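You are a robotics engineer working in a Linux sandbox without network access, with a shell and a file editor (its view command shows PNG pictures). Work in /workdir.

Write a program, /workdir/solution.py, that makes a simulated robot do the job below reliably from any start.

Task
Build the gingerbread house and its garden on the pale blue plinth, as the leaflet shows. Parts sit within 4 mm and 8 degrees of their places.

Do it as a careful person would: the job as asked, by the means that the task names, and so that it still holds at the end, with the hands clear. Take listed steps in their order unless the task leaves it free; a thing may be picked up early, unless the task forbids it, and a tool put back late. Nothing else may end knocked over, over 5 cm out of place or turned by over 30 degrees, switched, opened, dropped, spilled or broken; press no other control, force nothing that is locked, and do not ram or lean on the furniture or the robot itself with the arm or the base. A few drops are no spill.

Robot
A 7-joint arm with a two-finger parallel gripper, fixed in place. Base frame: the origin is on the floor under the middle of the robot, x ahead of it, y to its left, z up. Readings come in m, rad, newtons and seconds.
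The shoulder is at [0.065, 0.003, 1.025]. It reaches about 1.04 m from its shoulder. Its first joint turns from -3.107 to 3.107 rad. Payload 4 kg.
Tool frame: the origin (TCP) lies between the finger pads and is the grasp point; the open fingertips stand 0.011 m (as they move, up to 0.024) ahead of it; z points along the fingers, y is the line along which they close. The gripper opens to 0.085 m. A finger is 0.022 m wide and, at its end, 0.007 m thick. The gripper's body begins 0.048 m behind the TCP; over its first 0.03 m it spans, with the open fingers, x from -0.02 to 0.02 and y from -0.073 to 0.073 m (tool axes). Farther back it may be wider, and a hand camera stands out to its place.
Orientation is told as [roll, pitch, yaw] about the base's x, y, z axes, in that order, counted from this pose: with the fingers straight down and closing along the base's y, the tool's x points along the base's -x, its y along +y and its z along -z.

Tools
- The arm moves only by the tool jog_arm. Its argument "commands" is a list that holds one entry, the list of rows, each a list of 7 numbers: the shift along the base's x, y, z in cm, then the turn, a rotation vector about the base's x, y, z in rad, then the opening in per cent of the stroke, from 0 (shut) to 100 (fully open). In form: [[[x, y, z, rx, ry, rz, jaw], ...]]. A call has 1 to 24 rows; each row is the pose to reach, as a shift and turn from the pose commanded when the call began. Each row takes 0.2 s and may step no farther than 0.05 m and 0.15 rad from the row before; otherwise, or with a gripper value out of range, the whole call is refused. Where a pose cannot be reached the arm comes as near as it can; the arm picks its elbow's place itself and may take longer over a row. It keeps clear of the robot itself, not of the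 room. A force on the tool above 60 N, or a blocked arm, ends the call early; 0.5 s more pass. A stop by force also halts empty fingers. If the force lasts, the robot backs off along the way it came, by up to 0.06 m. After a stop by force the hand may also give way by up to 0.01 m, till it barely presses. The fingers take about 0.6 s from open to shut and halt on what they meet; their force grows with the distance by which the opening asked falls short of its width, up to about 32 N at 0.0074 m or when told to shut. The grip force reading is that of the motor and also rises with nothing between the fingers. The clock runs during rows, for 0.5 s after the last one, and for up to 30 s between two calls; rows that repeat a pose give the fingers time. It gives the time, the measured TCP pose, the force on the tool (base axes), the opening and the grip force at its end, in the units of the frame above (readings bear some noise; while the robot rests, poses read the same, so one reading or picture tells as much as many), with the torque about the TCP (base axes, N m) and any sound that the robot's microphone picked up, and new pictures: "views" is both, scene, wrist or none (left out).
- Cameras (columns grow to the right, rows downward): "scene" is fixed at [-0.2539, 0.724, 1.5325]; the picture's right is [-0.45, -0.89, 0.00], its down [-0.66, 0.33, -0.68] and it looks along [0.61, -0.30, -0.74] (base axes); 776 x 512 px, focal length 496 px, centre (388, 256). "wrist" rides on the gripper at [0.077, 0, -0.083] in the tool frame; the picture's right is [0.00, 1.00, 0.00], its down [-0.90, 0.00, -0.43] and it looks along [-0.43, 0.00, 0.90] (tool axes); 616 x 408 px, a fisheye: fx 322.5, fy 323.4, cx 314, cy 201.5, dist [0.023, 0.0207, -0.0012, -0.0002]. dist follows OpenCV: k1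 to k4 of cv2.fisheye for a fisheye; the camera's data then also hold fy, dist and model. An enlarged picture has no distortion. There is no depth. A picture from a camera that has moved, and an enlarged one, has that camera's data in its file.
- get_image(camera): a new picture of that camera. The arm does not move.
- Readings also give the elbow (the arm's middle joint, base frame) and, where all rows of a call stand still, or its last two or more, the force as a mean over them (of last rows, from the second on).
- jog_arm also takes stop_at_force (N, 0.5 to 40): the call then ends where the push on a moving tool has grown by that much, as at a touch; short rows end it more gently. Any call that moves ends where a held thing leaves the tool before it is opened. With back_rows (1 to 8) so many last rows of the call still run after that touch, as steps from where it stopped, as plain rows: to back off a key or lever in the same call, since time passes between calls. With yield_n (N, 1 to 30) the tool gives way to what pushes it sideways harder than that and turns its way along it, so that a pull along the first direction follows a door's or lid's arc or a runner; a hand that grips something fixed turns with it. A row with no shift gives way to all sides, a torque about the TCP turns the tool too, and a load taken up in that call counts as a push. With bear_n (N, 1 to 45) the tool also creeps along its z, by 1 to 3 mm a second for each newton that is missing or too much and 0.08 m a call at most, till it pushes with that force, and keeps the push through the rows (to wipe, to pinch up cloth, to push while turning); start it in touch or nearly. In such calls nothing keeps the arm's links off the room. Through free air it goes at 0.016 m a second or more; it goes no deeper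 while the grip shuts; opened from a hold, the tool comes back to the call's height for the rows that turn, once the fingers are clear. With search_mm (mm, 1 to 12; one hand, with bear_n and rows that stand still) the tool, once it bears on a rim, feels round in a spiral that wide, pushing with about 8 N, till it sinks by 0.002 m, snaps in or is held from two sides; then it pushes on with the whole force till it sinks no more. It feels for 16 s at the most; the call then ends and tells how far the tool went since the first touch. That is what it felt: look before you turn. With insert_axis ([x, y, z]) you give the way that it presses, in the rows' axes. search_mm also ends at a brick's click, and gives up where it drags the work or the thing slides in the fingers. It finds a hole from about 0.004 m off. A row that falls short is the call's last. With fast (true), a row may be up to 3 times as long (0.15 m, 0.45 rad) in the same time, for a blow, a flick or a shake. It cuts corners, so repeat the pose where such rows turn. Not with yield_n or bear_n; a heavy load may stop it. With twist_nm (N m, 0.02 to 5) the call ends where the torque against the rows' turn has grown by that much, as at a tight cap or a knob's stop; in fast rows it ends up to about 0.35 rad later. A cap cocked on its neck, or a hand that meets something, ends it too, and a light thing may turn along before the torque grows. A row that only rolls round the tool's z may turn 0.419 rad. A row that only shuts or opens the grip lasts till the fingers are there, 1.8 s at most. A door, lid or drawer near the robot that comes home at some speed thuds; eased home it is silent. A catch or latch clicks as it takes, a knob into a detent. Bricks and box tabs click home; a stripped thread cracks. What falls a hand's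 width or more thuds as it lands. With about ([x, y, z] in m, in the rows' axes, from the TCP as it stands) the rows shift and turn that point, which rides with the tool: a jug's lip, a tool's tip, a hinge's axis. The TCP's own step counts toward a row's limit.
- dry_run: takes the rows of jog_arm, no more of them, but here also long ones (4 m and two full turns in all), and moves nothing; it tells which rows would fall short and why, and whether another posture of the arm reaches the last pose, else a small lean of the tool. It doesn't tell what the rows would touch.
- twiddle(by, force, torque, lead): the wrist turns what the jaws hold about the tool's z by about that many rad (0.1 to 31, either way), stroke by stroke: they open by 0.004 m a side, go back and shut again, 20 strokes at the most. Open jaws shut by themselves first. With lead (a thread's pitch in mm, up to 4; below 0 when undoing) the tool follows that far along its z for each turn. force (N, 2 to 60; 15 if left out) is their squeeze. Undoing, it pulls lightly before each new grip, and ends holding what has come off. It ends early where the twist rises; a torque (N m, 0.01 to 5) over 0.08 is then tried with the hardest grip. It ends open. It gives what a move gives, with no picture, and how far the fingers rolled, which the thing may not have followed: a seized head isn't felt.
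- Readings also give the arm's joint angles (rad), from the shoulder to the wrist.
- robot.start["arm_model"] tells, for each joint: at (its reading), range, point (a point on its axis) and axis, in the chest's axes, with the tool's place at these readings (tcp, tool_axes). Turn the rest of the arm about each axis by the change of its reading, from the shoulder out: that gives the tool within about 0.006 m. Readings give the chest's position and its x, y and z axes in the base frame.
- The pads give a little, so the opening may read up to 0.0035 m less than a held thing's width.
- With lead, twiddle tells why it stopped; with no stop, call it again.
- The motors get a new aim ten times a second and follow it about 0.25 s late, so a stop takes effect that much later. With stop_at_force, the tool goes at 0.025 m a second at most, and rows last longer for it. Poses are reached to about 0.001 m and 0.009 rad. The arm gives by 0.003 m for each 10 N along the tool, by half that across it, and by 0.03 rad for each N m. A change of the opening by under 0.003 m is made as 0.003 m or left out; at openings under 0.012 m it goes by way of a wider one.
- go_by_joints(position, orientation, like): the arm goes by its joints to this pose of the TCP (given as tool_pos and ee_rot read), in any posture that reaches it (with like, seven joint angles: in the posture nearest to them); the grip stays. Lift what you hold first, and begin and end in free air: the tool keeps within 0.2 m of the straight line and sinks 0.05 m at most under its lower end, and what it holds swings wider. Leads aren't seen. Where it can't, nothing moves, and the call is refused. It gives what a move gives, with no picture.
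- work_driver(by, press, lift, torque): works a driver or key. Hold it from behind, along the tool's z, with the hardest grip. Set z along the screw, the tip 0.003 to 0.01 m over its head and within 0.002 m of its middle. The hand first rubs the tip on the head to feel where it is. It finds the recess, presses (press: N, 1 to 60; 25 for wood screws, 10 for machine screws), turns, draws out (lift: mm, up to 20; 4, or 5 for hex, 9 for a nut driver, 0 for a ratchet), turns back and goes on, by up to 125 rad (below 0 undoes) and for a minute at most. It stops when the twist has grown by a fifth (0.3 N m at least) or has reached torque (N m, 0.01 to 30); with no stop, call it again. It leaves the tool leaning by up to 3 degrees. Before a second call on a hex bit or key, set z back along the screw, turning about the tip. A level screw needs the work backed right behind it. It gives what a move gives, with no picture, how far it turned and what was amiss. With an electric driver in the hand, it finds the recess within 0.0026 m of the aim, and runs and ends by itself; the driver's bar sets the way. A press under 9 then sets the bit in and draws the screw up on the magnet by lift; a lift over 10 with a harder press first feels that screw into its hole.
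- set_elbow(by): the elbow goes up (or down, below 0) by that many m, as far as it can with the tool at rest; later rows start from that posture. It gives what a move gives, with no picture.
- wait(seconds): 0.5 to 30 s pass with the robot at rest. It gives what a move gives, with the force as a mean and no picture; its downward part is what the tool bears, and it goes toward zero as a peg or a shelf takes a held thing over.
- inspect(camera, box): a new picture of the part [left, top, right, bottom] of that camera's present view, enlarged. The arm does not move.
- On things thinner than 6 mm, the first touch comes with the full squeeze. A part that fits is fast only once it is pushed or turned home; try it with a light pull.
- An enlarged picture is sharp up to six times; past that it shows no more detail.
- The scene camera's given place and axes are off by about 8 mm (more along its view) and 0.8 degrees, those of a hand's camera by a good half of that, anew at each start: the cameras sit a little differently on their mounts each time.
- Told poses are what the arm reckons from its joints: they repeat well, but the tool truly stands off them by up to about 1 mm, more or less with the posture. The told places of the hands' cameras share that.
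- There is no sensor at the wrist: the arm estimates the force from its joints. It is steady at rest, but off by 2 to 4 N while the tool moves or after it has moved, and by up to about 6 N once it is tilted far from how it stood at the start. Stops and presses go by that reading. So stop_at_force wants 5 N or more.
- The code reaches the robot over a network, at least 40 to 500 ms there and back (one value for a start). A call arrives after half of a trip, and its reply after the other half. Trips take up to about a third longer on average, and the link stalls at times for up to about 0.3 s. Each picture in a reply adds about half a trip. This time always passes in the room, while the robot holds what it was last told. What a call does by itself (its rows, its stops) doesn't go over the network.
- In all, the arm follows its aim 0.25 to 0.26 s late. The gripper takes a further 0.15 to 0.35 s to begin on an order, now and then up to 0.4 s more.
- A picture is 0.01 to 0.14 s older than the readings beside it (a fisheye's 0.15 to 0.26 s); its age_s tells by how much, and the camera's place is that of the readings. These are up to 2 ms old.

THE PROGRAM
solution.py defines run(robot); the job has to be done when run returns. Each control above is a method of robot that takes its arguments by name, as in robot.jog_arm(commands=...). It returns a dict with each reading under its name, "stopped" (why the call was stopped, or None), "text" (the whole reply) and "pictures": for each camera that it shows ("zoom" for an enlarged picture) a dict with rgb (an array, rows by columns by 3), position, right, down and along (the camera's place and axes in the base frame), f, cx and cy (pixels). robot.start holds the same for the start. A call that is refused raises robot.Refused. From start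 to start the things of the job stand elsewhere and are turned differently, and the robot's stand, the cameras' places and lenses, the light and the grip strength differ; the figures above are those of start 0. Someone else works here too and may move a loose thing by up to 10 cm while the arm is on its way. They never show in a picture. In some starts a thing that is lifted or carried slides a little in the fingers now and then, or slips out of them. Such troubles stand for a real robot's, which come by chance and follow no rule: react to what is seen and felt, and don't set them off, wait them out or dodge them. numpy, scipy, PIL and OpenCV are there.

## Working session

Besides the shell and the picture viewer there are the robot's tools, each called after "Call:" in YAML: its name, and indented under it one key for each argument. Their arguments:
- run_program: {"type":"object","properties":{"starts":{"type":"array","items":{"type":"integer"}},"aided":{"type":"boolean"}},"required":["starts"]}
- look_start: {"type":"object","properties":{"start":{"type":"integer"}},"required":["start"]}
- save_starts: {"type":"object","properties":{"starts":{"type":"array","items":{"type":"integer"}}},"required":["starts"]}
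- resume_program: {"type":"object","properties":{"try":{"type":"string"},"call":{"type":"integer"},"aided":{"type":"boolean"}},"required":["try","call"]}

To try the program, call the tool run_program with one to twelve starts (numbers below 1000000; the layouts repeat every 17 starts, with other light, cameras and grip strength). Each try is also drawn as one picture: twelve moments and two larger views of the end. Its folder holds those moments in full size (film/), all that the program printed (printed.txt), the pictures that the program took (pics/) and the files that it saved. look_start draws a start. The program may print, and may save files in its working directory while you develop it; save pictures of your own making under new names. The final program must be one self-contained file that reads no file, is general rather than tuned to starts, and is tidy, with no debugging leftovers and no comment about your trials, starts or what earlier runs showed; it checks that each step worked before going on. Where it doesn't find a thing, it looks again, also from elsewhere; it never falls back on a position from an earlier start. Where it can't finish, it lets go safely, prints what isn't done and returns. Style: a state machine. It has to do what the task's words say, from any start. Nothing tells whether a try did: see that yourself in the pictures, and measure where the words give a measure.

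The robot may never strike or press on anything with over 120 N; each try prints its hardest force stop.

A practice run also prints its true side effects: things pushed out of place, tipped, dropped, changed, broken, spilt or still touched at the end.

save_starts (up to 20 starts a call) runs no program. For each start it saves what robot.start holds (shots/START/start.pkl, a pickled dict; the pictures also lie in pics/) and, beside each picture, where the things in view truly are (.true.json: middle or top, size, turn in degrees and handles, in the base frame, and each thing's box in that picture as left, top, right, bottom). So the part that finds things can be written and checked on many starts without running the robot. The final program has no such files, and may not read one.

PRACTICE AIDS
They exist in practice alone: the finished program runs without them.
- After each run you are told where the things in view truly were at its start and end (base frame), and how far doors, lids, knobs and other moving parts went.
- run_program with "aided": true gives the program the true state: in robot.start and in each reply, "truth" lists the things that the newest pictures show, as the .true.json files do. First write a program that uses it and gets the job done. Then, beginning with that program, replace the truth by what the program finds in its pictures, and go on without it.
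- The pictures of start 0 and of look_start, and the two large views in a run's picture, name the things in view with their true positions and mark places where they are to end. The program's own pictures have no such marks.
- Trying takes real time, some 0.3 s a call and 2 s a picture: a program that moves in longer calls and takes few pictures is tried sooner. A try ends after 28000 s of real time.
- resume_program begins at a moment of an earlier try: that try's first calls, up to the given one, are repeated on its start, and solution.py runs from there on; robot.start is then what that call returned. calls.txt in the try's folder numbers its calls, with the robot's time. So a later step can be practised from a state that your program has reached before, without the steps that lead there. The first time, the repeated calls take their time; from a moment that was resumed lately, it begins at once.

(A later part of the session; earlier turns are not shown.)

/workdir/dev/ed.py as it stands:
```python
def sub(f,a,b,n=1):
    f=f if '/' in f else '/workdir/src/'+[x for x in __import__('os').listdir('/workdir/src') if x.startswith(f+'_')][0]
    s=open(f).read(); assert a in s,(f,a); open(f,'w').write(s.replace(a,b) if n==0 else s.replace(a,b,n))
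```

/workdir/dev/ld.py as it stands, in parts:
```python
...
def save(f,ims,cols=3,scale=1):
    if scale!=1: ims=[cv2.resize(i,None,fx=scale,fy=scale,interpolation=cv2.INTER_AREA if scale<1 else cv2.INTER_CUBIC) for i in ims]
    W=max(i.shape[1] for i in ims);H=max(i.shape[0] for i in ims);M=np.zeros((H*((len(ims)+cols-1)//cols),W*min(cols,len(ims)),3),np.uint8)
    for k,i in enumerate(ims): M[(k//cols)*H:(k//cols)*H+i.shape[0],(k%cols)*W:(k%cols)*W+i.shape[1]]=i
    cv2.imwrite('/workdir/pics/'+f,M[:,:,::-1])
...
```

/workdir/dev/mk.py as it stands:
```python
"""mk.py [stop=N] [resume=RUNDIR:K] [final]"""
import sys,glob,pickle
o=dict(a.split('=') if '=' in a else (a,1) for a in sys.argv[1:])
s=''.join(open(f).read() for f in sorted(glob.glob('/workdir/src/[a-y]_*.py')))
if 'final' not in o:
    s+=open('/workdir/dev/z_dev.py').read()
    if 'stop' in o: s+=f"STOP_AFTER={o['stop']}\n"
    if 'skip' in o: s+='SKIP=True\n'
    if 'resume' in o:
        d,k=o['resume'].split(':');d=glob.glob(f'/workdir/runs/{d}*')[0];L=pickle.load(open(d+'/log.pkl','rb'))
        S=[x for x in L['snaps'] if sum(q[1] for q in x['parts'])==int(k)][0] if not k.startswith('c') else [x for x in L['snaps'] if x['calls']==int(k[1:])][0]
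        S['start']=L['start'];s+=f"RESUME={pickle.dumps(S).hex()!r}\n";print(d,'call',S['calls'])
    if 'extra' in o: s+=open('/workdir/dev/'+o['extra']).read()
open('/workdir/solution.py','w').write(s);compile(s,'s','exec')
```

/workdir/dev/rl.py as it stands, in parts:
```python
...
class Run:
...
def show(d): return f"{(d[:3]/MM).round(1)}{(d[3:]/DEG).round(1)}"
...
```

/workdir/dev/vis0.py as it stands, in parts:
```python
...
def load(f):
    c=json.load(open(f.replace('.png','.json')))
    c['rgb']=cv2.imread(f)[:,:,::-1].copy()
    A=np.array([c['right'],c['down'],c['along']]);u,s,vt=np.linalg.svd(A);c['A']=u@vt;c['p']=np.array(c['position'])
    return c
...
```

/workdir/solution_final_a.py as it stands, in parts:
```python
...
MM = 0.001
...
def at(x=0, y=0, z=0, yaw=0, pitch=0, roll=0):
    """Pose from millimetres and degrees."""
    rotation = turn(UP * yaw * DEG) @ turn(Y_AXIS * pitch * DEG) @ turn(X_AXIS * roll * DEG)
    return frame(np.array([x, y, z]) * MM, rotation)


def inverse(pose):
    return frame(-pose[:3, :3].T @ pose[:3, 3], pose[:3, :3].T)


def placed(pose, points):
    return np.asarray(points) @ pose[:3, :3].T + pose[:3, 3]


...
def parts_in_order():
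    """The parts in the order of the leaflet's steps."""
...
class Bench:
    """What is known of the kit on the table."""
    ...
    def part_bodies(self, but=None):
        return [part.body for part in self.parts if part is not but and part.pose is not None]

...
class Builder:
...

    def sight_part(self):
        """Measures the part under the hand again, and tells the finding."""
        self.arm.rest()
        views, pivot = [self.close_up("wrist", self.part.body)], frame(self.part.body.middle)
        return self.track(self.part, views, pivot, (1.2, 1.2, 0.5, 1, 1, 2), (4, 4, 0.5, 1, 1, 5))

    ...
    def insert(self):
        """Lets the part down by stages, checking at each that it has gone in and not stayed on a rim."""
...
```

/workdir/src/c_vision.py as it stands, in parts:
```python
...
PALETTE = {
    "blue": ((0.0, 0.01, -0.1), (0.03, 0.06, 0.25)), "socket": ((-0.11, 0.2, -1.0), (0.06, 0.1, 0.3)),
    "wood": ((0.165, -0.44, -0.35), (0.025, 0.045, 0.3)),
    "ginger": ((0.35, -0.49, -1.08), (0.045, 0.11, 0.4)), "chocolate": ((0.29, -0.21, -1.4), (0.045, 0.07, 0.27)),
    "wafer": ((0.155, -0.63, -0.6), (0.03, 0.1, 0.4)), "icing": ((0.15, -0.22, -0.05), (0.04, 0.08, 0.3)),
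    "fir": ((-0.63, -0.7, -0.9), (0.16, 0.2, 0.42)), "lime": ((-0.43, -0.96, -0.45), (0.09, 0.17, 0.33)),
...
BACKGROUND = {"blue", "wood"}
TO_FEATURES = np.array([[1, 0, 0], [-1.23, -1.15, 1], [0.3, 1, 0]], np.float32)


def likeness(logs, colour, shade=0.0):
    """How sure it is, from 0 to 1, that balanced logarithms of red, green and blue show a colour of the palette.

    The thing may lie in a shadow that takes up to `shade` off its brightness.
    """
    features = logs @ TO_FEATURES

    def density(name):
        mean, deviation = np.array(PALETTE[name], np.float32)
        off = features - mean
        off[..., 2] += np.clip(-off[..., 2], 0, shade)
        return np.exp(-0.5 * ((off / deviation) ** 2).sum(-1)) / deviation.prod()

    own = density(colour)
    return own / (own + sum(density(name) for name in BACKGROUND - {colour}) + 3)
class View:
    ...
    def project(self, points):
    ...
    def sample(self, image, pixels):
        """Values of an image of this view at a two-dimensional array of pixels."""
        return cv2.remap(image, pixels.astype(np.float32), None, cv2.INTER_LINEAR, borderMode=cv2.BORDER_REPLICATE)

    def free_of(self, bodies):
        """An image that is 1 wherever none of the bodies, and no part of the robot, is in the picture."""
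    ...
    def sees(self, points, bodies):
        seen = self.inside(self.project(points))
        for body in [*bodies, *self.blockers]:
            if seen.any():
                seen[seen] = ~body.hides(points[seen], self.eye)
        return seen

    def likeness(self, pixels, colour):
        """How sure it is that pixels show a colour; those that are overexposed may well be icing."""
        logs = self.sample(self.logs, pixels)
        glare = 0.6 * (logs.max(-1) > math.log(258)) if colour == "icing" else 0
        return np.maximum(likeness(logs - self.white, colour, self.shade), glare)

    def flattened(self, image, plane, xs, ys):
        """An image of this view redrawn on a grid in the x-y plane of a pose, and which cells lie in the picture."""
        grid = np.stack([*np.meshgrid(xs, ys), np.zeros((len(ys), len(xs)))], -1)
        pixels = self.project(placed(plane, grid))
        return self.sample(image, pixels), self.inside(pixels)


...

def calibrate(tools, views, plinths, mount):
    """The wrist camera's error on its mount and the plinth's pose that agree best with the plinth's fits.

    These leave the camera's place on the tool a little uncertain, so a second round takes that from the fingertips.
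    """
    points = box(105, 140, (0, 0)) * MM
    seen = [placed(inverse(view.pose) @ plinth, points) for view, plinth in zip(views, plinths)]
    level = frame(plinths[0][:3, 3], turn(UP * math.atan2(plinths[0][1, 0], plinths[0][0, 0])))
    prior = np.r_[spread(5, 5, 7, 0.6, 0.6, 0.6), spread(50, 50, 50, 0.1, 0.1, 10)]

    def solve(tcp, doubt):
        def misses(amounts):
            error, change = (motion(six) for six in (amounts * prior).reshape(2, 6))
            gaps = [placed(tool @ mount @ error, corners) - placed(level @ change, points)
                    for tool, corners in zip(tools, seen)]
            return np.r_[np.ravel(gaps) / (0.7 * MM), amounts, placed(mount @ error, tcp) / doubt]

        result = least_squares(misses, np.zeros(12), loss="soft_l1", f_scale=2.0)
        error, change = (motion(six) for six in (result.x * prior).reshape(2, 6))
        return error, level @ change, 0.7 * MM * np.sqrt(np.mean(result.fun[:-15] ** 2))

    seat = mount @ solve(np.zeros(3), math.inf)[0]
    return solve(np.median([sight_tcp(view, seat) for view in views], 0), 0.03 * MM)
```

```bash
cd /workdir && python dev/mk.py final && grep -n "ridge roll" runs/054_start163/log.txt | cut -c1-150 | head -70
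```

```text
28:   at_rest ridge roll m0.28 [-226. -597.  -14.] up[ 0. -0.  1.] x[ 0. -1.  0.]
29:   at_rest ridge roll m0.08 [ 67. 170.   3.] up[-0. -0.  1.] x[-1.  0. -0.]
30:   at_rest ridge roll m0.20 [-174. -646.  -15.] up[0. 0. 1.] x[0. 1. 0.]
31:   at_rest ridge roll m0.12 [-31. 347.   6.] up[-0. -0.  1.] x[-0.1 -1.  -0. ]
32:   at_rest ridge roll m0.10 [-36. 230.   9.] up[-0.3 -0.   0.9] x[-0.1 -0.9 -0.3]
33:   locate ridge roll m0.28 [-226. -597.  -14.] up[ 0. -0.  1.] x[ 0. -1.  0.]
204:[291 t439 c83] search ridge roll w27.7 g0.2 F[-1.  2. -3.] 
205:   at_rest ridge roll m0.05 [ 16. 316.   7.] up[0. 0. 1.] x[-0.3  0.9  0. ]
206:   at_rest ridge roll m0.25 [-228. -603.  -12.] up[ 0.1 -0.   1. ] x[ 0.1 -1.   0.1]
207:   at_rest ridge roll m0.11 [ 69. 372. -12.] up[0.1 0.  1. ] x[ 1.  -0.2  0.1]
208:   at_rest ridge roll m0.06 [ 61. 231.   7.] up[ 0. -0.  1.] x[ 0. -1.  0.]
209:   at_rest ridge roll m0.09 [ -6. 219.  -5.] up[0. 0. 1.] x[-0.4  0.9  0. ]
210:   locate ridge roll m0.25 [-228. -603.  -12.] up[ 0.1 -0.   1. ] x[ 0.1 -1.   0.1]
211:   seatings ridge roll 0.01+ [-0.7 -0.3  1.2][0.1 0.3 0.5]
212:[331 t508 c87] examine ridge roll w27.3 g0.0 F[-1.  0. -1.] 
214:   at_rest ridge roll m0.16 [-219. -611.  -15.] up[-0.  0.  1.] x[-0.  1. -0.]
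215:   seatings ridge roll 0.00+ [0. 0. 0.][0. 0. 0.]
216:[340 t531 c88] search ridge roll w27.3 g0.1 F[-1.  1. -0.] 
217:   at_rest ridge roll m0.04 [-387. -671.  -16.] up[-0.  0.  1.] x[ 1.  0. -0.]
218:   at_rest ridge roll m0.18 [-341. -493.  -16.] up[ 0. -0.  1.] x[-1.  0.  0.]
219:   at_rest ridge roll m0.09 [-388. -760.  -13.] up[ 0.1 -0.   1. ] x[ 0.1 -1.   0.1]
220:   at_rest ridge roll m0.02 [-260. -532.  -16.] up[ 0. -0.  1.] x[-1. -0.  0.]
221:   at_rest ridge roll m0.06 [-219. -639.  -16.] up[ 0. -0.  1.] x[-0. -1.  0.]
222:   locate ridge roll m0.18 [-341. -493.  -16.] up[ 0. -0.  1.] x[-1.  0.  0.]
223:   seatings ridge roll 0.00+ [0. 0. 0.][0. 0. 0.]
224:   at_rest ridge roll m0.23 [-219. -616.  -12.] up[-0.1  0.   1. ] x[-0.   1.  -0.1]
225:   at_rest ridge roll m0.14 [ 47. 316.   7.] up[ 0. -0.  1.] x[-0.1 -1.   0. ]
226:   at_rest ridge roll m0.35 [117. 263.  -4.] up[0. 0. 1.] x[-0.  1.  0.]
227:   at_rest ridge roll m0.14 [ 66. 371. -10.] up[0.1 0.  1. ] x[ 1.  -0.2  0.1]
228:   at_rest ridge roll m0.24 [-24. 357.  -4.] up[-0. -0.  1.] x[-0.4 -0.9 -0. ]
229:   locate ridge roll m0.35 [117. 263.  -4.] up[0. 0. 1.] x[-0.  1.  0.]
230:   seatings ridge roll 0.00+ [-0.7 -1.6  0.8][ 0.2  1.9 -1.4]
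231:[390 t612 c93] examine ridge roll w27.3 g0.1 F[-1.  1. -1.] 
233:   at_rest ridge roll m0.23 [105. 270.  -9.] up[-0.1  0.   1. ] x[-0.   1.  -0.1]
234:   seatings ridge roll 0.00+ [0. 0. 0.][0. 0. 0.]
235:[398 t630 c94] search ridge roll w27.3 g0.3 F[-1.  1. -2.] 
236:   at_rest ridge roll m0.13 [ 47. 308.   7.] up[ 0. -0.  1.] x[-0. -1.  0.]
237:   at_rest ridge roll m0.12 [ 55. 360.  -4.] up[ 0.2 -0.   1. ] x[-0.2 -1.   0.2]
238:   at_rest ridge roll m0.17 [ 62. 223.  -3.] up[-0.1 -0.   1. ] x[-0.  -1.  -0.1]
239:   at_rest ridge roll m0.28 [117. 294.  -8.] up[0. 0. 1.] x[0. 1. 0.]
240:   at_rest ridge roll m0.21 [-30. 370.   7.] up[ 0.4 -0.   0.9] x[-0.5 -0.8  0.4]
241:   locate ridge roll m0.21 [-30. 370.   7.] up[ 0.4 -0.   0.9] x[-0.5 -0.8  0.4]
242:   seatings ridge roll 0.01+ [ 1.6  1.  -2.8][ 0.1 -3.6 -1. ]
243:   at_rest ridge roll m0.05 [ 11. 327.   7.] up[0. 0. 1.] x[-0.5  0.9  0. ]
244:   at_rest ridge roll m0.24 [-230. -603.  -14.] up[-0. -0.  1.] x[-0.4 -0.9 -0. ]
245:   at_rest ridge roll m0.03 [ 53. 370.   7.] up[ 0. -0.  1.] x[-0.9  0.4  0. ]
246:   at_rest ridge roll m0.04 [-13. 223.   9.] up[0.1 0.  1. ] x[0.  1.  0.1]
247:   at_rest ridge roll m0.04 [ 98. 240.   6.] up[ 0. -0.  1.] x[-0. -1.  0.]
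248:   locate ridge roll m0.20 [-230. -603.  -14.] up[-0. -0.  1.] x[-0.4 -0.9 -0. ]
249:   seatings ridge roll 0.01+ [-0.8 -0.5  1.8][ 0.1 -0.2 -0.2]
250:[451 t725 c99] examine ridge roll w27.3 g0.0 F[-1.  1. -1.] 
252:   at_rest ridge roll m0.18 [-34. 354.  12.] up[-0. -0.  1.] x[ 0. -1. -0.]
253:   seatings ridge roll 0.00+ [0. 0. 0.][0. 0. 0.]
254:[459 t740 c100] examine ridge roll w27.3 g0.2 F[-2.  0. -1.] 
256:   at_rest ridge roll m0.00 
257:   seatings ridge roll 0.00+ [0. 0. 0.][0. 0. 0.]
258:[468 t756 c100] search ridge roll w27.3 g0.1 F[-1.  1. -2.] 
259:   at_rest ridge roll m0.06 [  2. 341.   7.] up[-0.  0.  1.] x[-0.5  0.9 -0. ]
260:   at_rest ridge roll m0.05 [ 12. 256.   8.] up[ 0. -0.  1.] x[-1.  -0.1  0. ]
261:   at_rest ridge roll m0.04 [ 89. 356.   8.] up[-0.  0.  1.] x[ 0.8 -0.6 -0. ]
262:   at_rest ridge roll m0.03 [-117.  364.    7.] up[-0. -0.  1.] x[ 0.5 -0.9 -0. ]
263:   at_rest ridge roll m0.07 [119. 223.  -4.] up[-0.1 -0.   1. ] x[ 0.1 -1.  -0.1]
264:   locate ridge roll m0.07 [119. 223.  -4.] up[-0.1 -0.   1. ] x[ 0.1 -1.  -0.1]
265:   seatings ridge roll 0.00+ [ 1.9  0.8 -0.5][ 0.1  0.4 -2.7]
266:   at_rest ridge roll m0.11 [ 45. 299.   7.] up[ 0. -0.  1.] x[-0.1 -1.   0. ]
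267:   at_rest ridge roll m0.26 [-230. -605.  -15.] up[0. 0. 1.] x[0.4 0.9 0. ]
268:   at_rest ridge roll m0.17 [ 61. 220.   7.] up[0.3 0.  0.9] x[-0.   0.9  0.3]
269:   at_rest ridge roll m0.19 [  8. 356. -10.] up[-0.1  0.   1. ] x[ 1.   0.3 -0.1]
270:   at_rest ridge roll m0.34 [118. 326.  -8.] up[-0. -0.  1.] x[ 0. -1. -0.]
271:   locate ridge roll m0.34 [118. 326.  -8.] up[-0. -0.  1.] x[ 0. -1. -0.]
```

```bash
cd /workdir/dev && cat > t66.py <<'E'
from rl import *
R=Run('054_start163');S=[s for s in R.L['snaps'] if s['calls']<=291][-1]
B=Bench(S['kit'])
for p,(pose,done) in zip(B.parts,S['parts']): p.pose,p.done=pose,done
part=B.parts[6];part.pose=None
V=[R.view(i) for i,d in enumerate(R.L['views']) if d['state']=='search' and 291<d['call']<=331]
print(len(V),[d['white'] for d in R.L['views'][-1:]])
cell, others = 4 * MM, B.part_bodies(part)
xs, ys = np.arange(-0.25, 0.28, cell), np.arange(-0.64, 0.64, cell)
plane, votes, voters = B.kit @ at(z=-7), 0.0, 0.5
rgb=0
for view in V:
    logs, inside = view.flattened(view.logs, plane, xs, ys)
    free = inside * view.flattened(view.free_of(others), plane, xs, ys)[0]
    votes, voters = votes + free * likeness(logs - view.white, part.kind.colour), voters + free
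    rgb=rgb+free[...,None]*view.flattened(view.rgb,plane,xs,ys)[0]
ch=votes/voters
g=lambda a:np.repeat((np.clip(a,0,1)*255).astype(np.uint8)[...,None],3,2)
ims=[(rgb/voters[...,None]).astype(np.uint8),g(ch),g(voters/8)]
save('m.png',[cv2.resize(i,None,fx=3,fy=3,interpolation=cv2.INTER_NEAREST) for i in ims],3)
save('m2.png',[v.rgb for v in V[:6]]+[g(likeness(v.logs-v.white,'wafer')) for v in V[:6]],6,0.5)
E
python t66.py
```

```text
10 [array([5.561676 , 5.571    , 5.4672375], dtype=float32)]
```

View /workdir/pics/m.png

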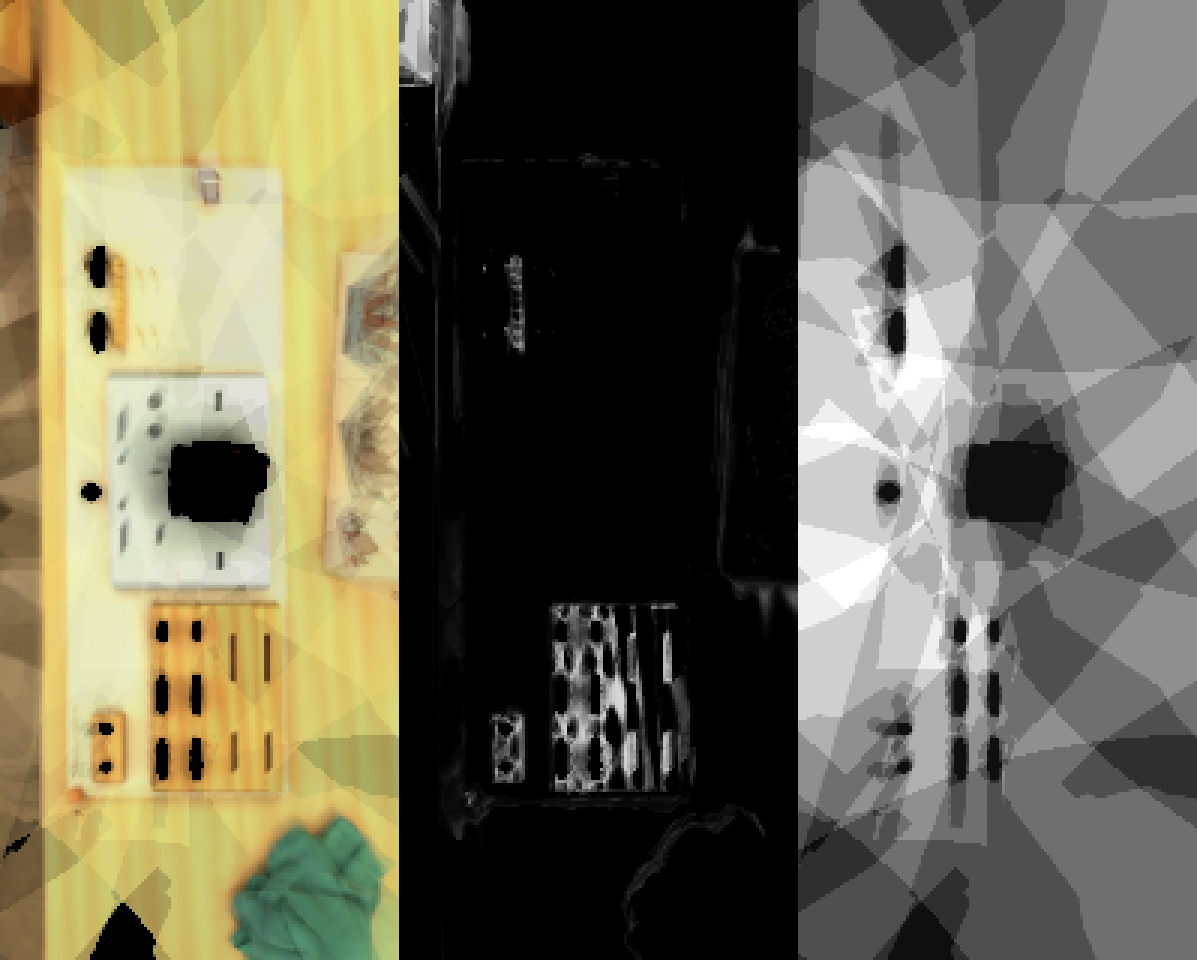

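View /workdir/pics/m2.png

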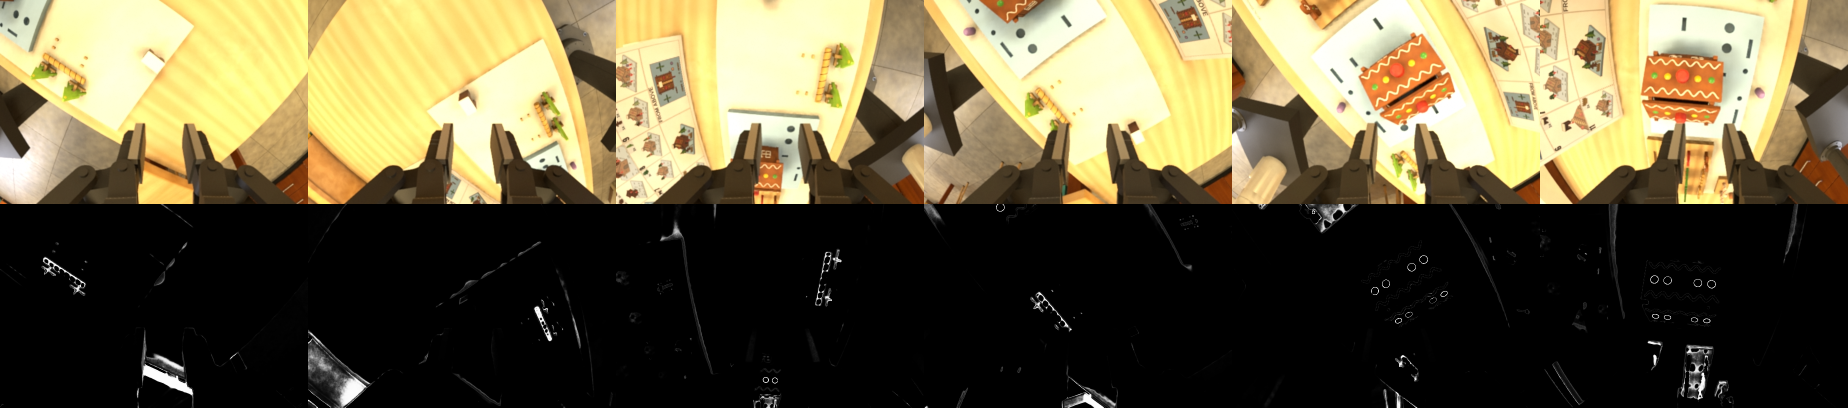

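```bash
cd /workdir/dev && cat > t67.py <<'E'
from rl import *
seen={}
for d in sorted(glob.glob('/workdir/runs/*/log.pkl'),reverse=True):
    n=os.path.basename(os.path.dirname(d));s=int(n.split('start')[1])
    if s in seen or int(n[:3])<25: continue
    try: L=pickle.load(open(d,'rb'))
    except Exception as e: continue
    if not L['snaps'] or not any(v['state']=='survey' for v in L['views']): continue
    w=L['snaps'][0]['whites'];seen[s]=(n,np.exp(w['wrist'])-8,None if w['scene'] is None else np.exp(w['scene'])-8)
print(len(seen))
pickle.dump([v[0] for v in seen.values()],open('t67.pkl','wb'))
rows=sorted(seen.values(),key=lambda r:-r[1].max())
for r in rows[:14]+rows[-4:]: print(r[0],r[1].round(),None if r[2] is None else r[2].round())
print(sum(r[2] is None for r in rows),'without scene; scene max',sorted(round(r[2].max()) for r in rows if r[2] is not None)[-8:])
E
python t67.py
```

```text
94
054_start163 [252. 255. 229.] [144. 161. 147.]
050_start127 [211. 221. 195.] [151. 169. 156.]
029_start72 [214. 221. 197.] [177. 187. 168.]
029_start63 [206. 221. 197.] [173. 177. 156.]
027_start54 [214. 219. 190.] [155. 164. 141.]
028_start59 [202. 218. 193.] [165. 172. 149.]
026_start56 [189. 215. 195.] [179. 188. 167.]
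051_start129 [204. 215. 189.] [164. 178. 156.]
048_start119 [201. 215. 191.] [156. 169. 152.]
028_start64 [206. 214. 189.] [162. 166. 145.]
052_start147 [199. 214. 192.] [147. 158. 140.]
052_start153 [202. 212. 189.] [152. 169. 153.]
044_start96 [202. 211. 185.] [179. 184. 155.]
026_start55 [200. 211. 186.] [141. 149. 128.]
048_start123 [172. 174. 150.] [159. 169. 148.]
035_start75 [161. 172. 155.] [165. 175. 156.]
036_start91 [162. 171. 145.] [157. 161. 143.]
035_start79 [159. 171. 150.] [151. 158. 137.]
0 without scene; scene max [187, 187, 188, 189, 201, 201, 228, 230]
```

```bash
cd /workdir/dev && cat > t68.py <<'E'
from rl import *
names=pickle.load(open('t67.pkl','rb'));half=int(sys.argv[1]);out=[]
cell=4*MM;xs, ys = np.arange(-0.25, 0.28, cell), np.arange(-0.64, 0.64, cell)
for n in names[half::2]:
    try:
        R=Run(n);S=R.L['snaps'][0]
        idx=[i for i,d in enumerate(R.L['views']) if d['state']=='survey' or d['state']=='calibrate']
        V0=[R.view(i) for i in idx]
    except Exception as e: print(n,'skip',repr(e));continue
    keep=[]
    for i,v in zip(idx,V0):
        d=R.L['views'][i]
        if d['state']=='calibrate': v.pose=v.pose@S['errors']['wrist']
        if v.camera=='scene' and d['white'] is None: continue
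        v.white=S['whites'][v.camera];keep.append(v)
    for gain in (1,255/np.exp(S['whites']['wrist'][1])*1.15):
        V=[]
        for v in keep:
            w=copy.copy(v);w.__dict__.pop('logs',None)
            if v.camera=='wrist' and gain!=1:
                w.rgb=np.clip(v.rgb*gain,0,255).astype(np.uint8);w.white=np.log(np.minimum((np.exp(v.white)-8)*gain,255)+8).astype(np.float32)
            V.append(w)
        B=Bench(S['kit'])
        for p,(pose,_) in zip(B.parts,S['parts']):
            if p.home is not None: continue
            if pose is None:
                f=[f for f in R.fits if f['part']==p.name and f['who']=='sight_part']
                if not f: continue
                pose=f[0]['result'][0];late=True
            else: late=False
            plane,votes,voters=B.kit@at(z=-7),0.,.5;others=B.part_bodies(p)
            for view in V:
                logs, inside = view.flattened(view.logs, plane, xs, ys)
                free = inside * view.flattened(view.free_of(others), plane, xs, ys)[0]
                votes, voters = votes + free * likeness(logs - view.white, p.kind.colour), voters + free
            p.pose=pose
            out.append(dict(run=n,part=p.name,bright=gain!=1,late=late,chart=(votes/voters).astype(np.float16),true=placed(inverse(B.kit)@pose,p.shape.middle)))
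pickle.dump(out,open(f't68_{half}.pkl','wb'));print(len(out))
E
(time python t68.py 0) 2>&1 | tail -8 & (time python t68.py 1) 2>&1 | tail -8; wait
```

```text
558

real	1m56.752s
user	1m54.280s
sys	0m0.568s
564

real	1m58.325s
user	1m55.624s
sys	0m0.615s
```

```bash
cd /workdir/dev && cat > t69.py <<'E'
from ld import *
D=pickle.load(open('t68_0.pkl','rb'))+pickle.load(open('t68_1.pkl','rb'))
cell=4*MM;xs, ys = np.arange(-0.25, 0.28, cell), np.arange(-0.64, 0.64, cell)
grid=np.stack(np.meshgrid(xs, ys), -1);P={p.name:p for p in parts_in_order()}
def rank(d,variant):
    part=P[d['part']];size=np.sort(part.shape.high-part.shape.low);s=0.25*size[1]/cell
    raw=d['chart'].astype(np.float64);chart=cv2.GaussianBlur(raw,(0,0),s)
    chart=variant(chart,raw,s,size)
    truths=[e['true'] for e in D if e['run']==d['run'] and e['part'][-5:]==d['part'][-5:]=='panel' and d['part'].startswith('left')] or [d['true']]
    for k in range(15):
        strength, place = chart.max(), grid.reshape(-1, 2)[chart.argmax()]
        if strength < variant.least: return 99,0
        for _ in range(6):
            patch = np.linalg.norm(grid - place, axis=2) < part.shape.radius + 2 * cell
            place = np.average(grid[patch], 0, np.maximum(chart[patch] - 0.4 * strength, 1e-9))
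        chart[patch | (chart == strength)] = 0
        e=min(np.linalg.norm(place-t[:2]) for t in truths)
        if e<max(14*MM,0.35*part.shape.radius): return k,strength
    return 99,0
def A(c,raw,s,size): return c
A.least=.06
def dog(k,w,least=.03):
    def f(c,raw,s,size): return c-w*cv2.GaussianBlur(raw,(0,0),k*s)
    f.least=least;return f
X,Y=grid[...,0]/MM,grid[...,1]/MM
mat=(X>-180)&(X<140)&(abs(Y)<430);rack=(X>-58)&(X<123)&(Y>162)&(Y<413)|(X>-133)&(X<-87)&(Y>307)&(Y<403)
def pri(g,a,b):
    def f(c,raw,s,size): return g(c,raw,s,size)*np.where(rack,a,np.where(mat,1,b))
    f.least=.02;return f
V={'A':A,'dog3':dog(3,1),'dog4':dog(4,1),'pri':pri(A,.4,.5),'dog+pri':pri(dog(4,1),.5,.7)}
for name,v in V.items():
    for bright in (False,True):
        r=collections.defaultdict(list)
        for d in D:
            if d['bright']==bright: r[d['part'].split()[-1] if 'gum' not in d['part'] else d['part'][:6]].append(rank(d,v)[0])
        print(name,'bright' if bright else 'normal',' | '.join(f"{k} {np.histogram(x,[0,1,2,5,10,20,100])[0]}" for k,x in r.items()),flush=True)
print([(d['run'],d['part'],rank(d,A)[0],d['late']) for d in D if not d['bright'] and (rank(d,A)[0]>1)])
E
python t69.py
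```

```text
A normal panel [184   1   0   0   0   3] | purple [94  0  0  0  0  0] | roll [60 33  0  0  0  0] | chimney [83  6  3  0  0  1] | orange [93  0  0  0  0  0]
A bright panel [186   2   0   0   0   0] | purple [94  0  0  0  0  0] | roll [ 0  0  0  7 33 53] | chimney [53 26 12  0  0  2] | orange [65 21  5  0  1  1]
dog3 normal panel [188   0   0   0   0   0] | purple [94  0  0  0  0  0] | roll [92  0  0  0  0  1] | chimney [88  4  0  0  0  1] | orange [93  0  0  0  0  0]
dog3 bright panel [186   2   0   0   0   0] | purple [94  0  0  0  0  0] | roll [ 0  0  0 10 13 70] | chimney [64 21  5  0  0  3] | orange [76 14  3  0  0  0]
dog4 normal panel [188   0   0   0   0   0] | purple [94  0  0  0  0  0] | roll [92  0  0  0  0  1] | chimney [87  5  0  0  0  1] | orange [93  0  0  0  0  0]
dog4 bright panel [186   2   0   0   0   0] | purple [94  0  0  0  0  0] | roll [ 0  0  0 11 13 69] | chimney [63 22  6  0  0  2] | orange [76 14  3  0  0  0]
pri normal panel [173   0   0   0   0  15] | purple [94  0  0  0  0  0] | roll [92  1  0  0  0  0] | chimney [93  0  0  0  0  0] | orange [93  0  0  0  0  0]
pri bright panel [173   5   0   0   0  10] | purple [94  0  0  0  0  0] | roll [ 6  4  6 21 16 40] | chimney [84  9  0  0  0  0] | orange [74 14  3  2  0  0]
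dog+pri normal panel [183   1   0   0   0   4] | purple [94  0  0  0  0  0] | roll [92  0  0  0  0  1] | chimney [93  0  0  0  0  0] | orange [93  0  0  0  0  0]
dog+pri bright panel [184   1   0   0   0   3] | purple [94  0  0  0  0  0] | roll [ 5  2  7  7  8 64] | chimney [74 15  2  0  0  2] | orange [78 12  3  0  0  0]
[('036_start90', 'left roof panel', 99, False), ('029_start73', 'left roof panel', 99, False), ('028_start62', 'chimney', 99, False), ('048_start124', 'left roof panel', 99, False), ('035_start79', 'chimney', 2, False), ('029_start63', 'chimney', 2, False), ('028_start44', 'chimney', 2, False)]
```

```bash
cd /workdir/dev && cat > t70.py <<'E'
from rl import *
ims=[]
for n in ('054_start163','052_start146','051_start129'):
    R=Run(n);S=R.L['snaps'][0];B=Bench(S['kit'])
    idx=[i for i,d in enumerate(R.L['views']) if d['state']=='survey' and d['camera']=='wrist']
    V=[R.view(i) for i in idx];w=S['whites']['wrist']
    roll=(-97,-240) if '163' in n else (-55,-235)
    for name,pts in dict(rack=[(x,y,-1) for x in (32,77) for y in range(200,400,10)],table=[(x,y,-23) for x in (160,-190) for y in range(-400,-300,10)],mat=[(x,-380,-17) for x in range(-150,0,10)],
        roll=[(roll[0],roll[1]+y,-4) for y in range(-50,50,3)],plinth=[(x,20,0) for x in range(0,60,4)]).items():
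        P=placed(B.kit,np.array(pts)*MM);L=[]
        for v in V:
            s=v.sees(P,B.part_bodies())
            if s.any(): L.append(v.sample(v.logs,v.project(P[s])[None])[0])
        if L:
            L=np.vstack(L);print(n,name,len(L),(np.exp(np.median(L,0))-8).round(),np.median((L-w)@TO_FEATURES,0).round(2))
    ims+=[cv2.imread(R.dir+'/pics/000_wrist.png')[:,:,::-1],V[0].rgb,V[2].rgb]
save('m.png',ims,3,0.7)
E
python t70.py
```

```text
054_start163 rack 80 [188. 130.  63.] [ 0.14 -0.45 -0.64]
054_start163 table 42 [255. 234. 130.] [-0.06 -0.46 -0.08]
054_start163 mat 30 [255. 255. 197.] [-0.03 -0.14  0.  ]
054_start163 roll 68 [254. 202.  89.] [ 0.02 -0.63 -0.23]
054_start163 plinth 30 [255. 255. 234.] [0.02 0.02 0.  ]
052_start146 rack 81 [130.  90.  44.] [ 0.16 -0.43 -0.77]
052_start146 table 40 [241. 189. 104.] [ 0.15 -0.43 -0.08]
052_start146 mat 30 [253. 227. 162.] [ 0.1  -0.21  0.1 ]
052_start146 roll 75 [249. 222. 154.] [ 0.11 -0.23  0.08]
052_start146 plinth 30 [203. 214. 187.] [ 0.   -0.01  0.04]
051_start129 rack 80 [135.  93.  46.] [ 0.17 -0.43 -0.79]
051_start129 table 40 [230. 180.  99.] [ 0.14 -0.41 -0.17]
051_start129 mat 30 [234. 209. 151.] [ 0.1  -0.19 -0.03]
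051_start129 roll 69 [231. 205. 144.] [ 0.11 -0.21 -0.04]
051_start129 plinth 30 [192. 202. 178.] [-0.    0.01 -0.06]
```

View /workdir/pics/m.png

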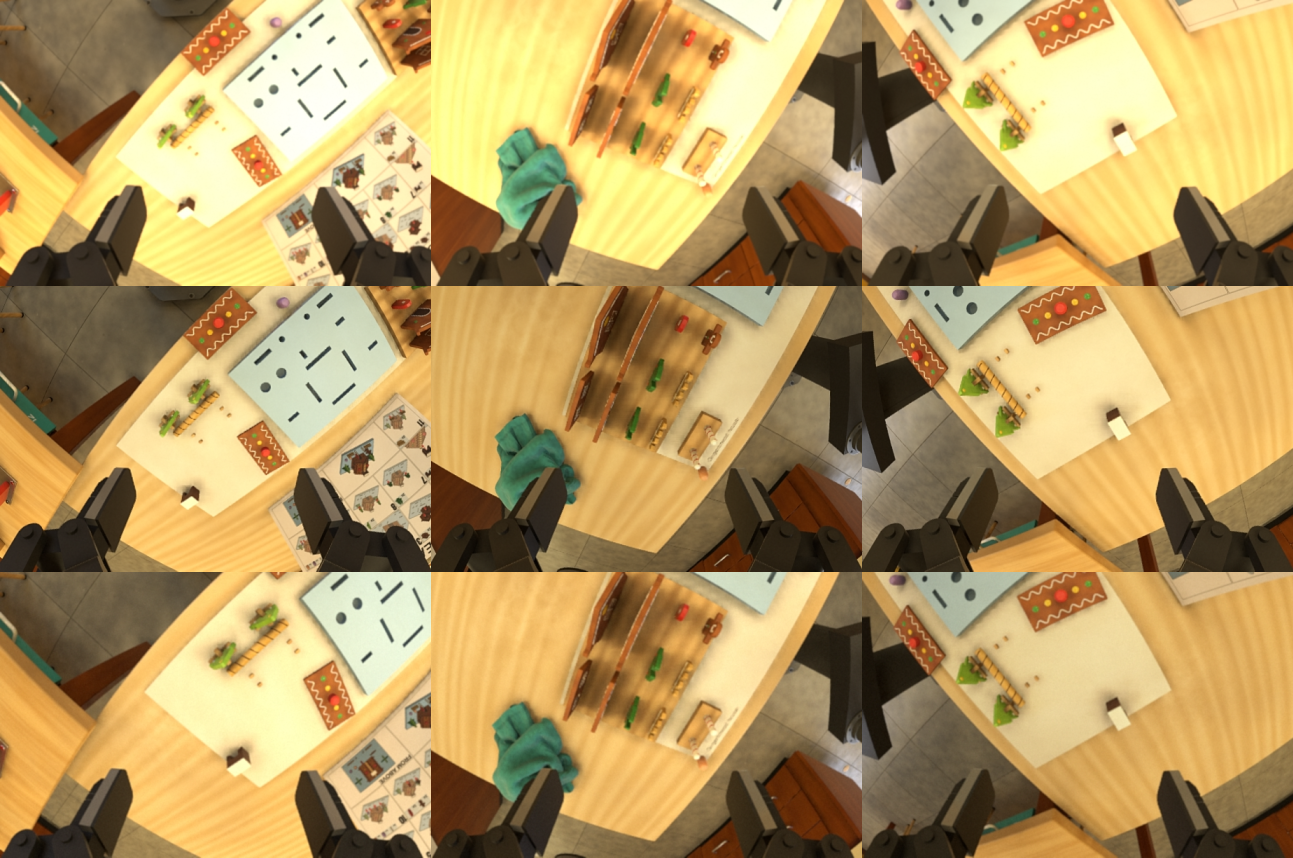

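```bash
cd /workdir && python - <<'E'
import sys
sys.path.insert(0,'dev')
from ed import sub
sub('c','''TO_FEATURES = np.array([[1, 0, 0], [-1.23, -1.15, 1], [0.3, 1, 0]], np.float32)


def likeness(logs, colour, shade=0.0):
    """How sure it is, from 0 to 1, that balanced logarithms of red, green and blue show a colour of the palette.

    The thing may lie in a shadow that takes up to `shade` off its brightness.
    """
    features = logs @ TO_FEATURES

    def density(name):
        mean, deviation = np.array(PALETTE[name], np.float32)
        off = features - mean
''','''TO_FEATURES = np.array([[1, 0, 0], [-1.23, -1.15, 1], [0.3, 1, 0]], np.float32)
GLARE = math.log(258)


def likeness(logs, white, colour, shade=0.0):
    """How sure it is, from 0 to 1, that logarithms of red, green and blue show a colour of the palette.

    The thing may lie in a shadow that takes up to `shade` off its brightness.  In a bright picture, wafer and the
    wood round it may be redder than the camera can show.
    """
    features, clipped = (logs - white) @ TO_FEATURES, (logs[..., 0] > GLARE) * (colour == "wafer")

    def density(name):
        mean, deviation = np.array(PALETTE[name], np.float32)
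        off = features - mean
        off[..., 0] += np.clip(-off[..., 0], 0, 0.25 * clipped)
''')
sub('c','''        glare = 0.6 * (logs.max(-1) > math.log(258)) if colour == "icing" else 0
        return np.maximum(likeness(logs - self.white, colour, self.shade), glare)''','''        glare = 0.6 * (logs.max(-1) > GLARE) if colour == "icing" else 0
        return np.maximum(likeness(logs, self.white, colour, self.shade), glare)''')
sub('f','likeness(logs - view.white, part.kind.colour)','likeness(logs, view.white, part.kind.colour)')
E
cd dev && sed -i 's/likeness(logs - view.white, p.kind.colour)/likeness(logs, view.white, p.kind.colour)/; s/\*1\.15)/*1.1)/' t68.py && (python t68.py 0 | tail -3 & python t68.py 1 | tail -3; wait) && python t69.py
```

```text
558
564
A normal panel [184   1   0   0   0   3] | purple [94  0  0  0  0  0] | roll [60 33  0  0  0  0] | chimney [83  6  3  0  0  1] | orange [93  0  0  0  0  0]
A bright panel [185   1   0   0   0   2] | purple [94  0  0  0  0  0] | roll [ 0  8 29 37  6 13] | chimney [65 21  5  0  0  2] | orange [83  7  2  0  1  0]
dog3 normal panel [188   0   0   0   0   0] | purple [94  0  0  0  0  0] | roll [92  0  0  0  0  1] | chimney [88  4  0  0  0  1] | orange [93  0  0  0  0  0]
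dog3 bright panel [187   1   0   0   0   0] | purple [94  0  0  0  0  0] | roll [56 23 11  0  0  3] | chimney [81  8  3  0  0  1] | orange [90  3  0  0  0  0]
dog4 normal panel [188   0   0   0   0   0] | purple [94  0  0  0  0  0] | roll [92  0  0  0  0  1] | chimney [87  5  0  0  0  1] | orange [93  0  0  0  0  0]
dog4 bright panel [188   0   0   0   0   0] | purple [94  0  0  0  0  0] | roll [58 20 12  1  0  2] | chimney [77 12  3  0  0  1] | orange [89  4  0  0  0  0]
pri normal panel [173   0   0   0   0  15] | purple [94  0  0  0  0  0] | roll [92  1  0  0  0  0] | chimney [93  0  0  0  0  0] | orange [93  0  0  0  0  0]
pri bright panel [173   3   0   0   0  12] | purple [94  0  0  0  0  0] | roll [87  1  3  0  0  2] | chimney [92  1  0  0  0  0] | orange [89  3  0  1  0  0]
dog+pri normal panel [183   1   0   0   0   4] | purple [94  0  0  0  0  0] | roll [92  0  0  0  0  1] | chimney [93  0  0  0  0  0] | orange [93  0  0  0  0  0]
dog+pri bright panel [182   2   0   0   0   4] | purple [94  0  0  0  0  0] | roll [84  0  3  0  0  6] | chimney [89  3  0  0  0  1] | orange [89  3  1  0  0  0]
[('036_start90', 'left roof panel', 99, False), ('029_start73', 'left roof panel', 99, False), ('028_start62', 'chimney', 99, False), ('048_start124', 'left roof panel', 99, False), ('035_start79', 'chimney', 2, False), ('029_start63', 'chimney', 2, False), ('028_start44', 'chimney', 2, False)]
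```

Call:
save_starts:
  starts: [1000,1001,1002,1003,1004,1005,1006,1007,1008,1009,1010,1011,1012,1013,1014,1015,1016,1017,1018,1019]

```text
shots/1000: start.pkl, pics/000_scene.true.json, pics/000_wrist.true.json
shots/1001: start.pkl, pics/000_scene.true.json, pics/000_wrist.true.json
shots/1002: start.pkl, pics/000_scene.true.json, pics/000_wrist.true.json
shots/1003: start.pkl, pics/000_scene.true.json, pics/000_wrist.true.json
shots/1004: start.pkl, pics/000_scene.true.json, pics/000_wrist.true.json
shots/1005: start.pkl, pics/000_scene.true.json, pics/000_wrist.true.json
shots/1006: start.pkl, pics/000_scene.true.json, pics/000_wrist.true.json
shots/1007: start.pkl, pics/000_scene.true.json, pics/000_wrist.true.json
shots/1008: start.pkl, pics/000_scene.true.json, pics/000_wrist.true.json
shots/1009: start.pkl, pics/000_scene.true.json, pics/000_wrist.true.json
shots/1010: start.pkl, pics/000_scene.true.json, pics/000_wrist.true.json
shots/1011: start.pkl, pics/000_scene.true.json, pics/000_wrist.true.json
shots/1012: start.pkl, pics/000_scene.true.json, pics/000_wrist.true.json
shots/1013: start.pkl, pics/000_scene.true.json, pics/000_wrist.true.json
shots/1014: start.pkl, pics/000_scene.true.json, pics/000_wrist.true.json
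shots/1015: start.pkl, pics/000_scene.true.json, pics/000_wrist.true.json
shots/1016: start.pkl, pics/000_scene.true.json, pics/000_wrist.true.json
shots/1017: start.pkl, pics/000_scene.true.json, pics/000_wrist.true.json
shots/1018: start.pkl, pics/000_scene.true.json, pics/000_wrist.true.json
shots/1019: start.pkl, pics/000_scene.true.json, pics/000_wrist.true.json
```

```bash
cd /workdir/dev && cat > t71.py <<'E'
exec(open('t69.py').read().split("V={'A'")[0])
for name,v in {'dog3.8':dog(3,.8),'dog4.8':dog(4,.8),'dog3':dog(3,1),'dog3 .02':dog(3,1,.02)}.items():
    res=[(d['run'],d['part'],d['bright'],*rank(d,v)) for d in D]
    print(name,[(r[0],r[1],r[2],r[3]) for r in res if r[3]>4]);
    for p in P:
        s=[r[4] for r in res if r[1]==p and r[3]<99]
        if s: print('   ',p,np.percentile(s,[0,2,50]).round(2),end='')
    print()
d=[d for d in D if d['part']=='ridge roll' and not d['bright'] and rank(d,dog(3,1))[0]>4][0]
print(d['run'],d['true'],d['late'])
save('m.png',[np.repeat((np.clip(d['chart'].astype(float),0,1)*255).astype(np.uint8)[...,None],3,2).transpose(1,0,2).copy()],1,3)
E
python t71.py
cat > t72.py <<'E'
from ld import *
rows=[]
for f in sorted(glob.glob('/workdir/runs/*/pics/000_wrist.png')+glob.glob('/workdir/shots/*/pics/000_wrist.png')):
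    n=f.split('/')[3];s=int(n.split('start')[-1])
    if any(r[0]==s for r in rows): continue
    r=[s]
    for cam in ('wrist','scene'):
        im=cv2.imread(f.replace('wrist',cam)).astype(np.float32);g=im.mean(2)
        lap=cv2.Laplacian(g,cv2.CV_32F)
        r+=[g.mean(),(im.max(2)>=254).mean(),im[...,2].mean()/im[...,0].mean(),np.median(abs(lap)),np.percentile(abs(lap),99.5)]
    rows.append(r)
A=np.array(rows);print(len(A))
for c,name in enumerate('w_mean w_clip w_r/b w_noise w_sharp s_mean s_clip s_r/b s_noise s_sharp'.split(),1):
    o=np.argsort(A[:,c]);print(name,'med %.2f'%np.median(A[:,c]),'low',[(int(A[i,0]),round(float(A[i,c]),2)) for i in o[:4]],'high',[(int(A[i,0]),round(float(A[i,c]),2)) for i in o[-5:]])
E
python t72.py
```

```text
dog3.8 [('036_start88', 'ridge roll', False, 99), ('036_start88', 'ridge roll', np.True_, 99), ('028_start62', 'chimney', False, 99), ('028_start62', 'chimney', np.True_, 99), ('026_start57', 'ridge roll', np.True_, 5), ('052_start145', 'ridge roll', np.True_, 99)]
    left roof panel [0.29 0.31 0.39]    right roof panel [0.27 0.29 0.38]    ridge roll [0.33 0.37 0.47]    chimney [0.16 0.2  0.36]    orange gumdrop [0.14 0.25 0.48]    purple gumdrop [0.46 0.5  0.57]
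dog4.8 [('036_start88', 'ridge roll', False, 99), ('036_start88', 'ridge roll', np.True_, 99), ('028_start62', 'chimney', False, 99), ('028_start62', 'chimney', np.True_, 99), ('052_start145', 'ridge roll', np.True_, 99), ('046_start112', 'orange gumdrop', np.True_, 6)]
    left roof panel [0.33 0.35 0.44]    right roof panel [0.31 0.33 0.43]    ridge roll [0.39 0.42 0.54]    chimney [0.18 0.22 0.4 ]    orange gumdrop [0.16 0.27 0.55]    purple gumdrop [0.54 0.58 0.67]
dog3 [('036_start88', 'ridge roll', False, 99), ('036_start88', 'ridge roll', np.True_, 99), ('029_start67', 'ridge roll', np.True_, 99), ('028_start62', 'chimney', False, 99), ('028_start62', 'chimney', np.True_, 99), ('026_start57', 'ridge roll', np.True_, 99)]
    left roof panel [0.26 0.28 0.35]    right roof panel [0.24 0.26 0.34]    ridge roll [0.25 0.28 0.39]    chimney [0.15 0.18 0.34]    orange gumdrop [0.12 0.21 0.44]    purple gumdrop [0.41 0.44 0.5 ]
dog3 .02 [('036_start88', 'ridge roll', False, 99), ('036_start88', 'ridge roll', np.True_, 99), ('029_start67', 'ridge roll', np.True_, 99), ('028_start62', 'chimney', False, 99), ('028_start62', 'chimney', np.True_, 99), ('026_start57', 'ridge roll', np.True_, 99)]
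    left roof panel [0.26 0.28 0.35]    right roof panel [0.24 0.26 0.34]    ridge roll [0.25 0.28 0.39]    chimney [0.15 0.18 0.34]    orange gumdrop [0.12 0.21 0.44]    purple gumdrop [0.41 0.44 0.5 ]
036_start88 [-0.22492662 -0.60743718 -0.01475449] False
184
w_mean med 127.54 low [(1, 94.62), (101, 99.08), (53, 99.97), (10, 100.5)] high [(114, 156.86), (129, 157.21), (148, 157.41), (163, 164.68), (1011, 165.19)]
w_clip med 0.00 low [(0, 0.0), (1, 0.0), (26, 0.0), (24, 0.0)] high [(162, 0.25), (129, 0.26), (1015, 0.33), (1011, 0.47), (163, 0.49)]
w_r/b med 1.77 low [(99, 1.41), (1011, 1.42), (41, 1.53), (1010, 1.55)] high [(0, 2.1), (7, 2.13), (45, 2.19), (112, 2.27), (102, 2.38)]
w_noise med 3.00 low [(77, 1.67), (136, 1.67), (69, 1.67), (1011, 1.67)] high [(71, 5.33), (42, 5.33), (82, 5.33), (20, 5.67), (5, 6.0)]
w_sharp med 63.33 low [(77, 27.33), (1000, 27.67), (69, 28.0), (137, 29.67)] high [(145, 130.0), (117, 130.33), (97, 134.33), (72, 151.0), (12, 398.79)]
s_mean med 117.11 low [(94, 81.14), (58, 92.02), (28, 94.86), (42, 95.56)] high [(108, 134.85), (56, 135.08), (1018, 136.41), (112, 137.64), (140, 150.12)]
s_clip med 0.00 low [(28, 0.0), (77, 0.0), (65, 0.0), (94, 0.0)] high [(108, 0.18), (78, 0.19), (72, 0.2), (112, 0.31), (140, 0.38)]
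s_r/b med 1.92 low [(149, 1.58), (70, 1.7), (163, 1.7), (98, 1.71)] high [(162, 2.13), (60, 2.13), (3, 2.17), (1016, 2.19), (37, 2.23)]
s_noise med 3.67 low [(64, 2.0), (1016, 2.33), (152, 2.33), (77, 2.33)] high [(0, 6.33), (1008, 6.33), (43, 6.33), (1015, 6.33), (30, 6.67)]
s_sharp med 199.33 low [(28, 91.67), (74, 96.0), (91, 97.0), (1002, 98.33)] high [(121, 343.0), (76, 349.15), (104, 352.67), (12, 360.0), (140, 369.0)]
```

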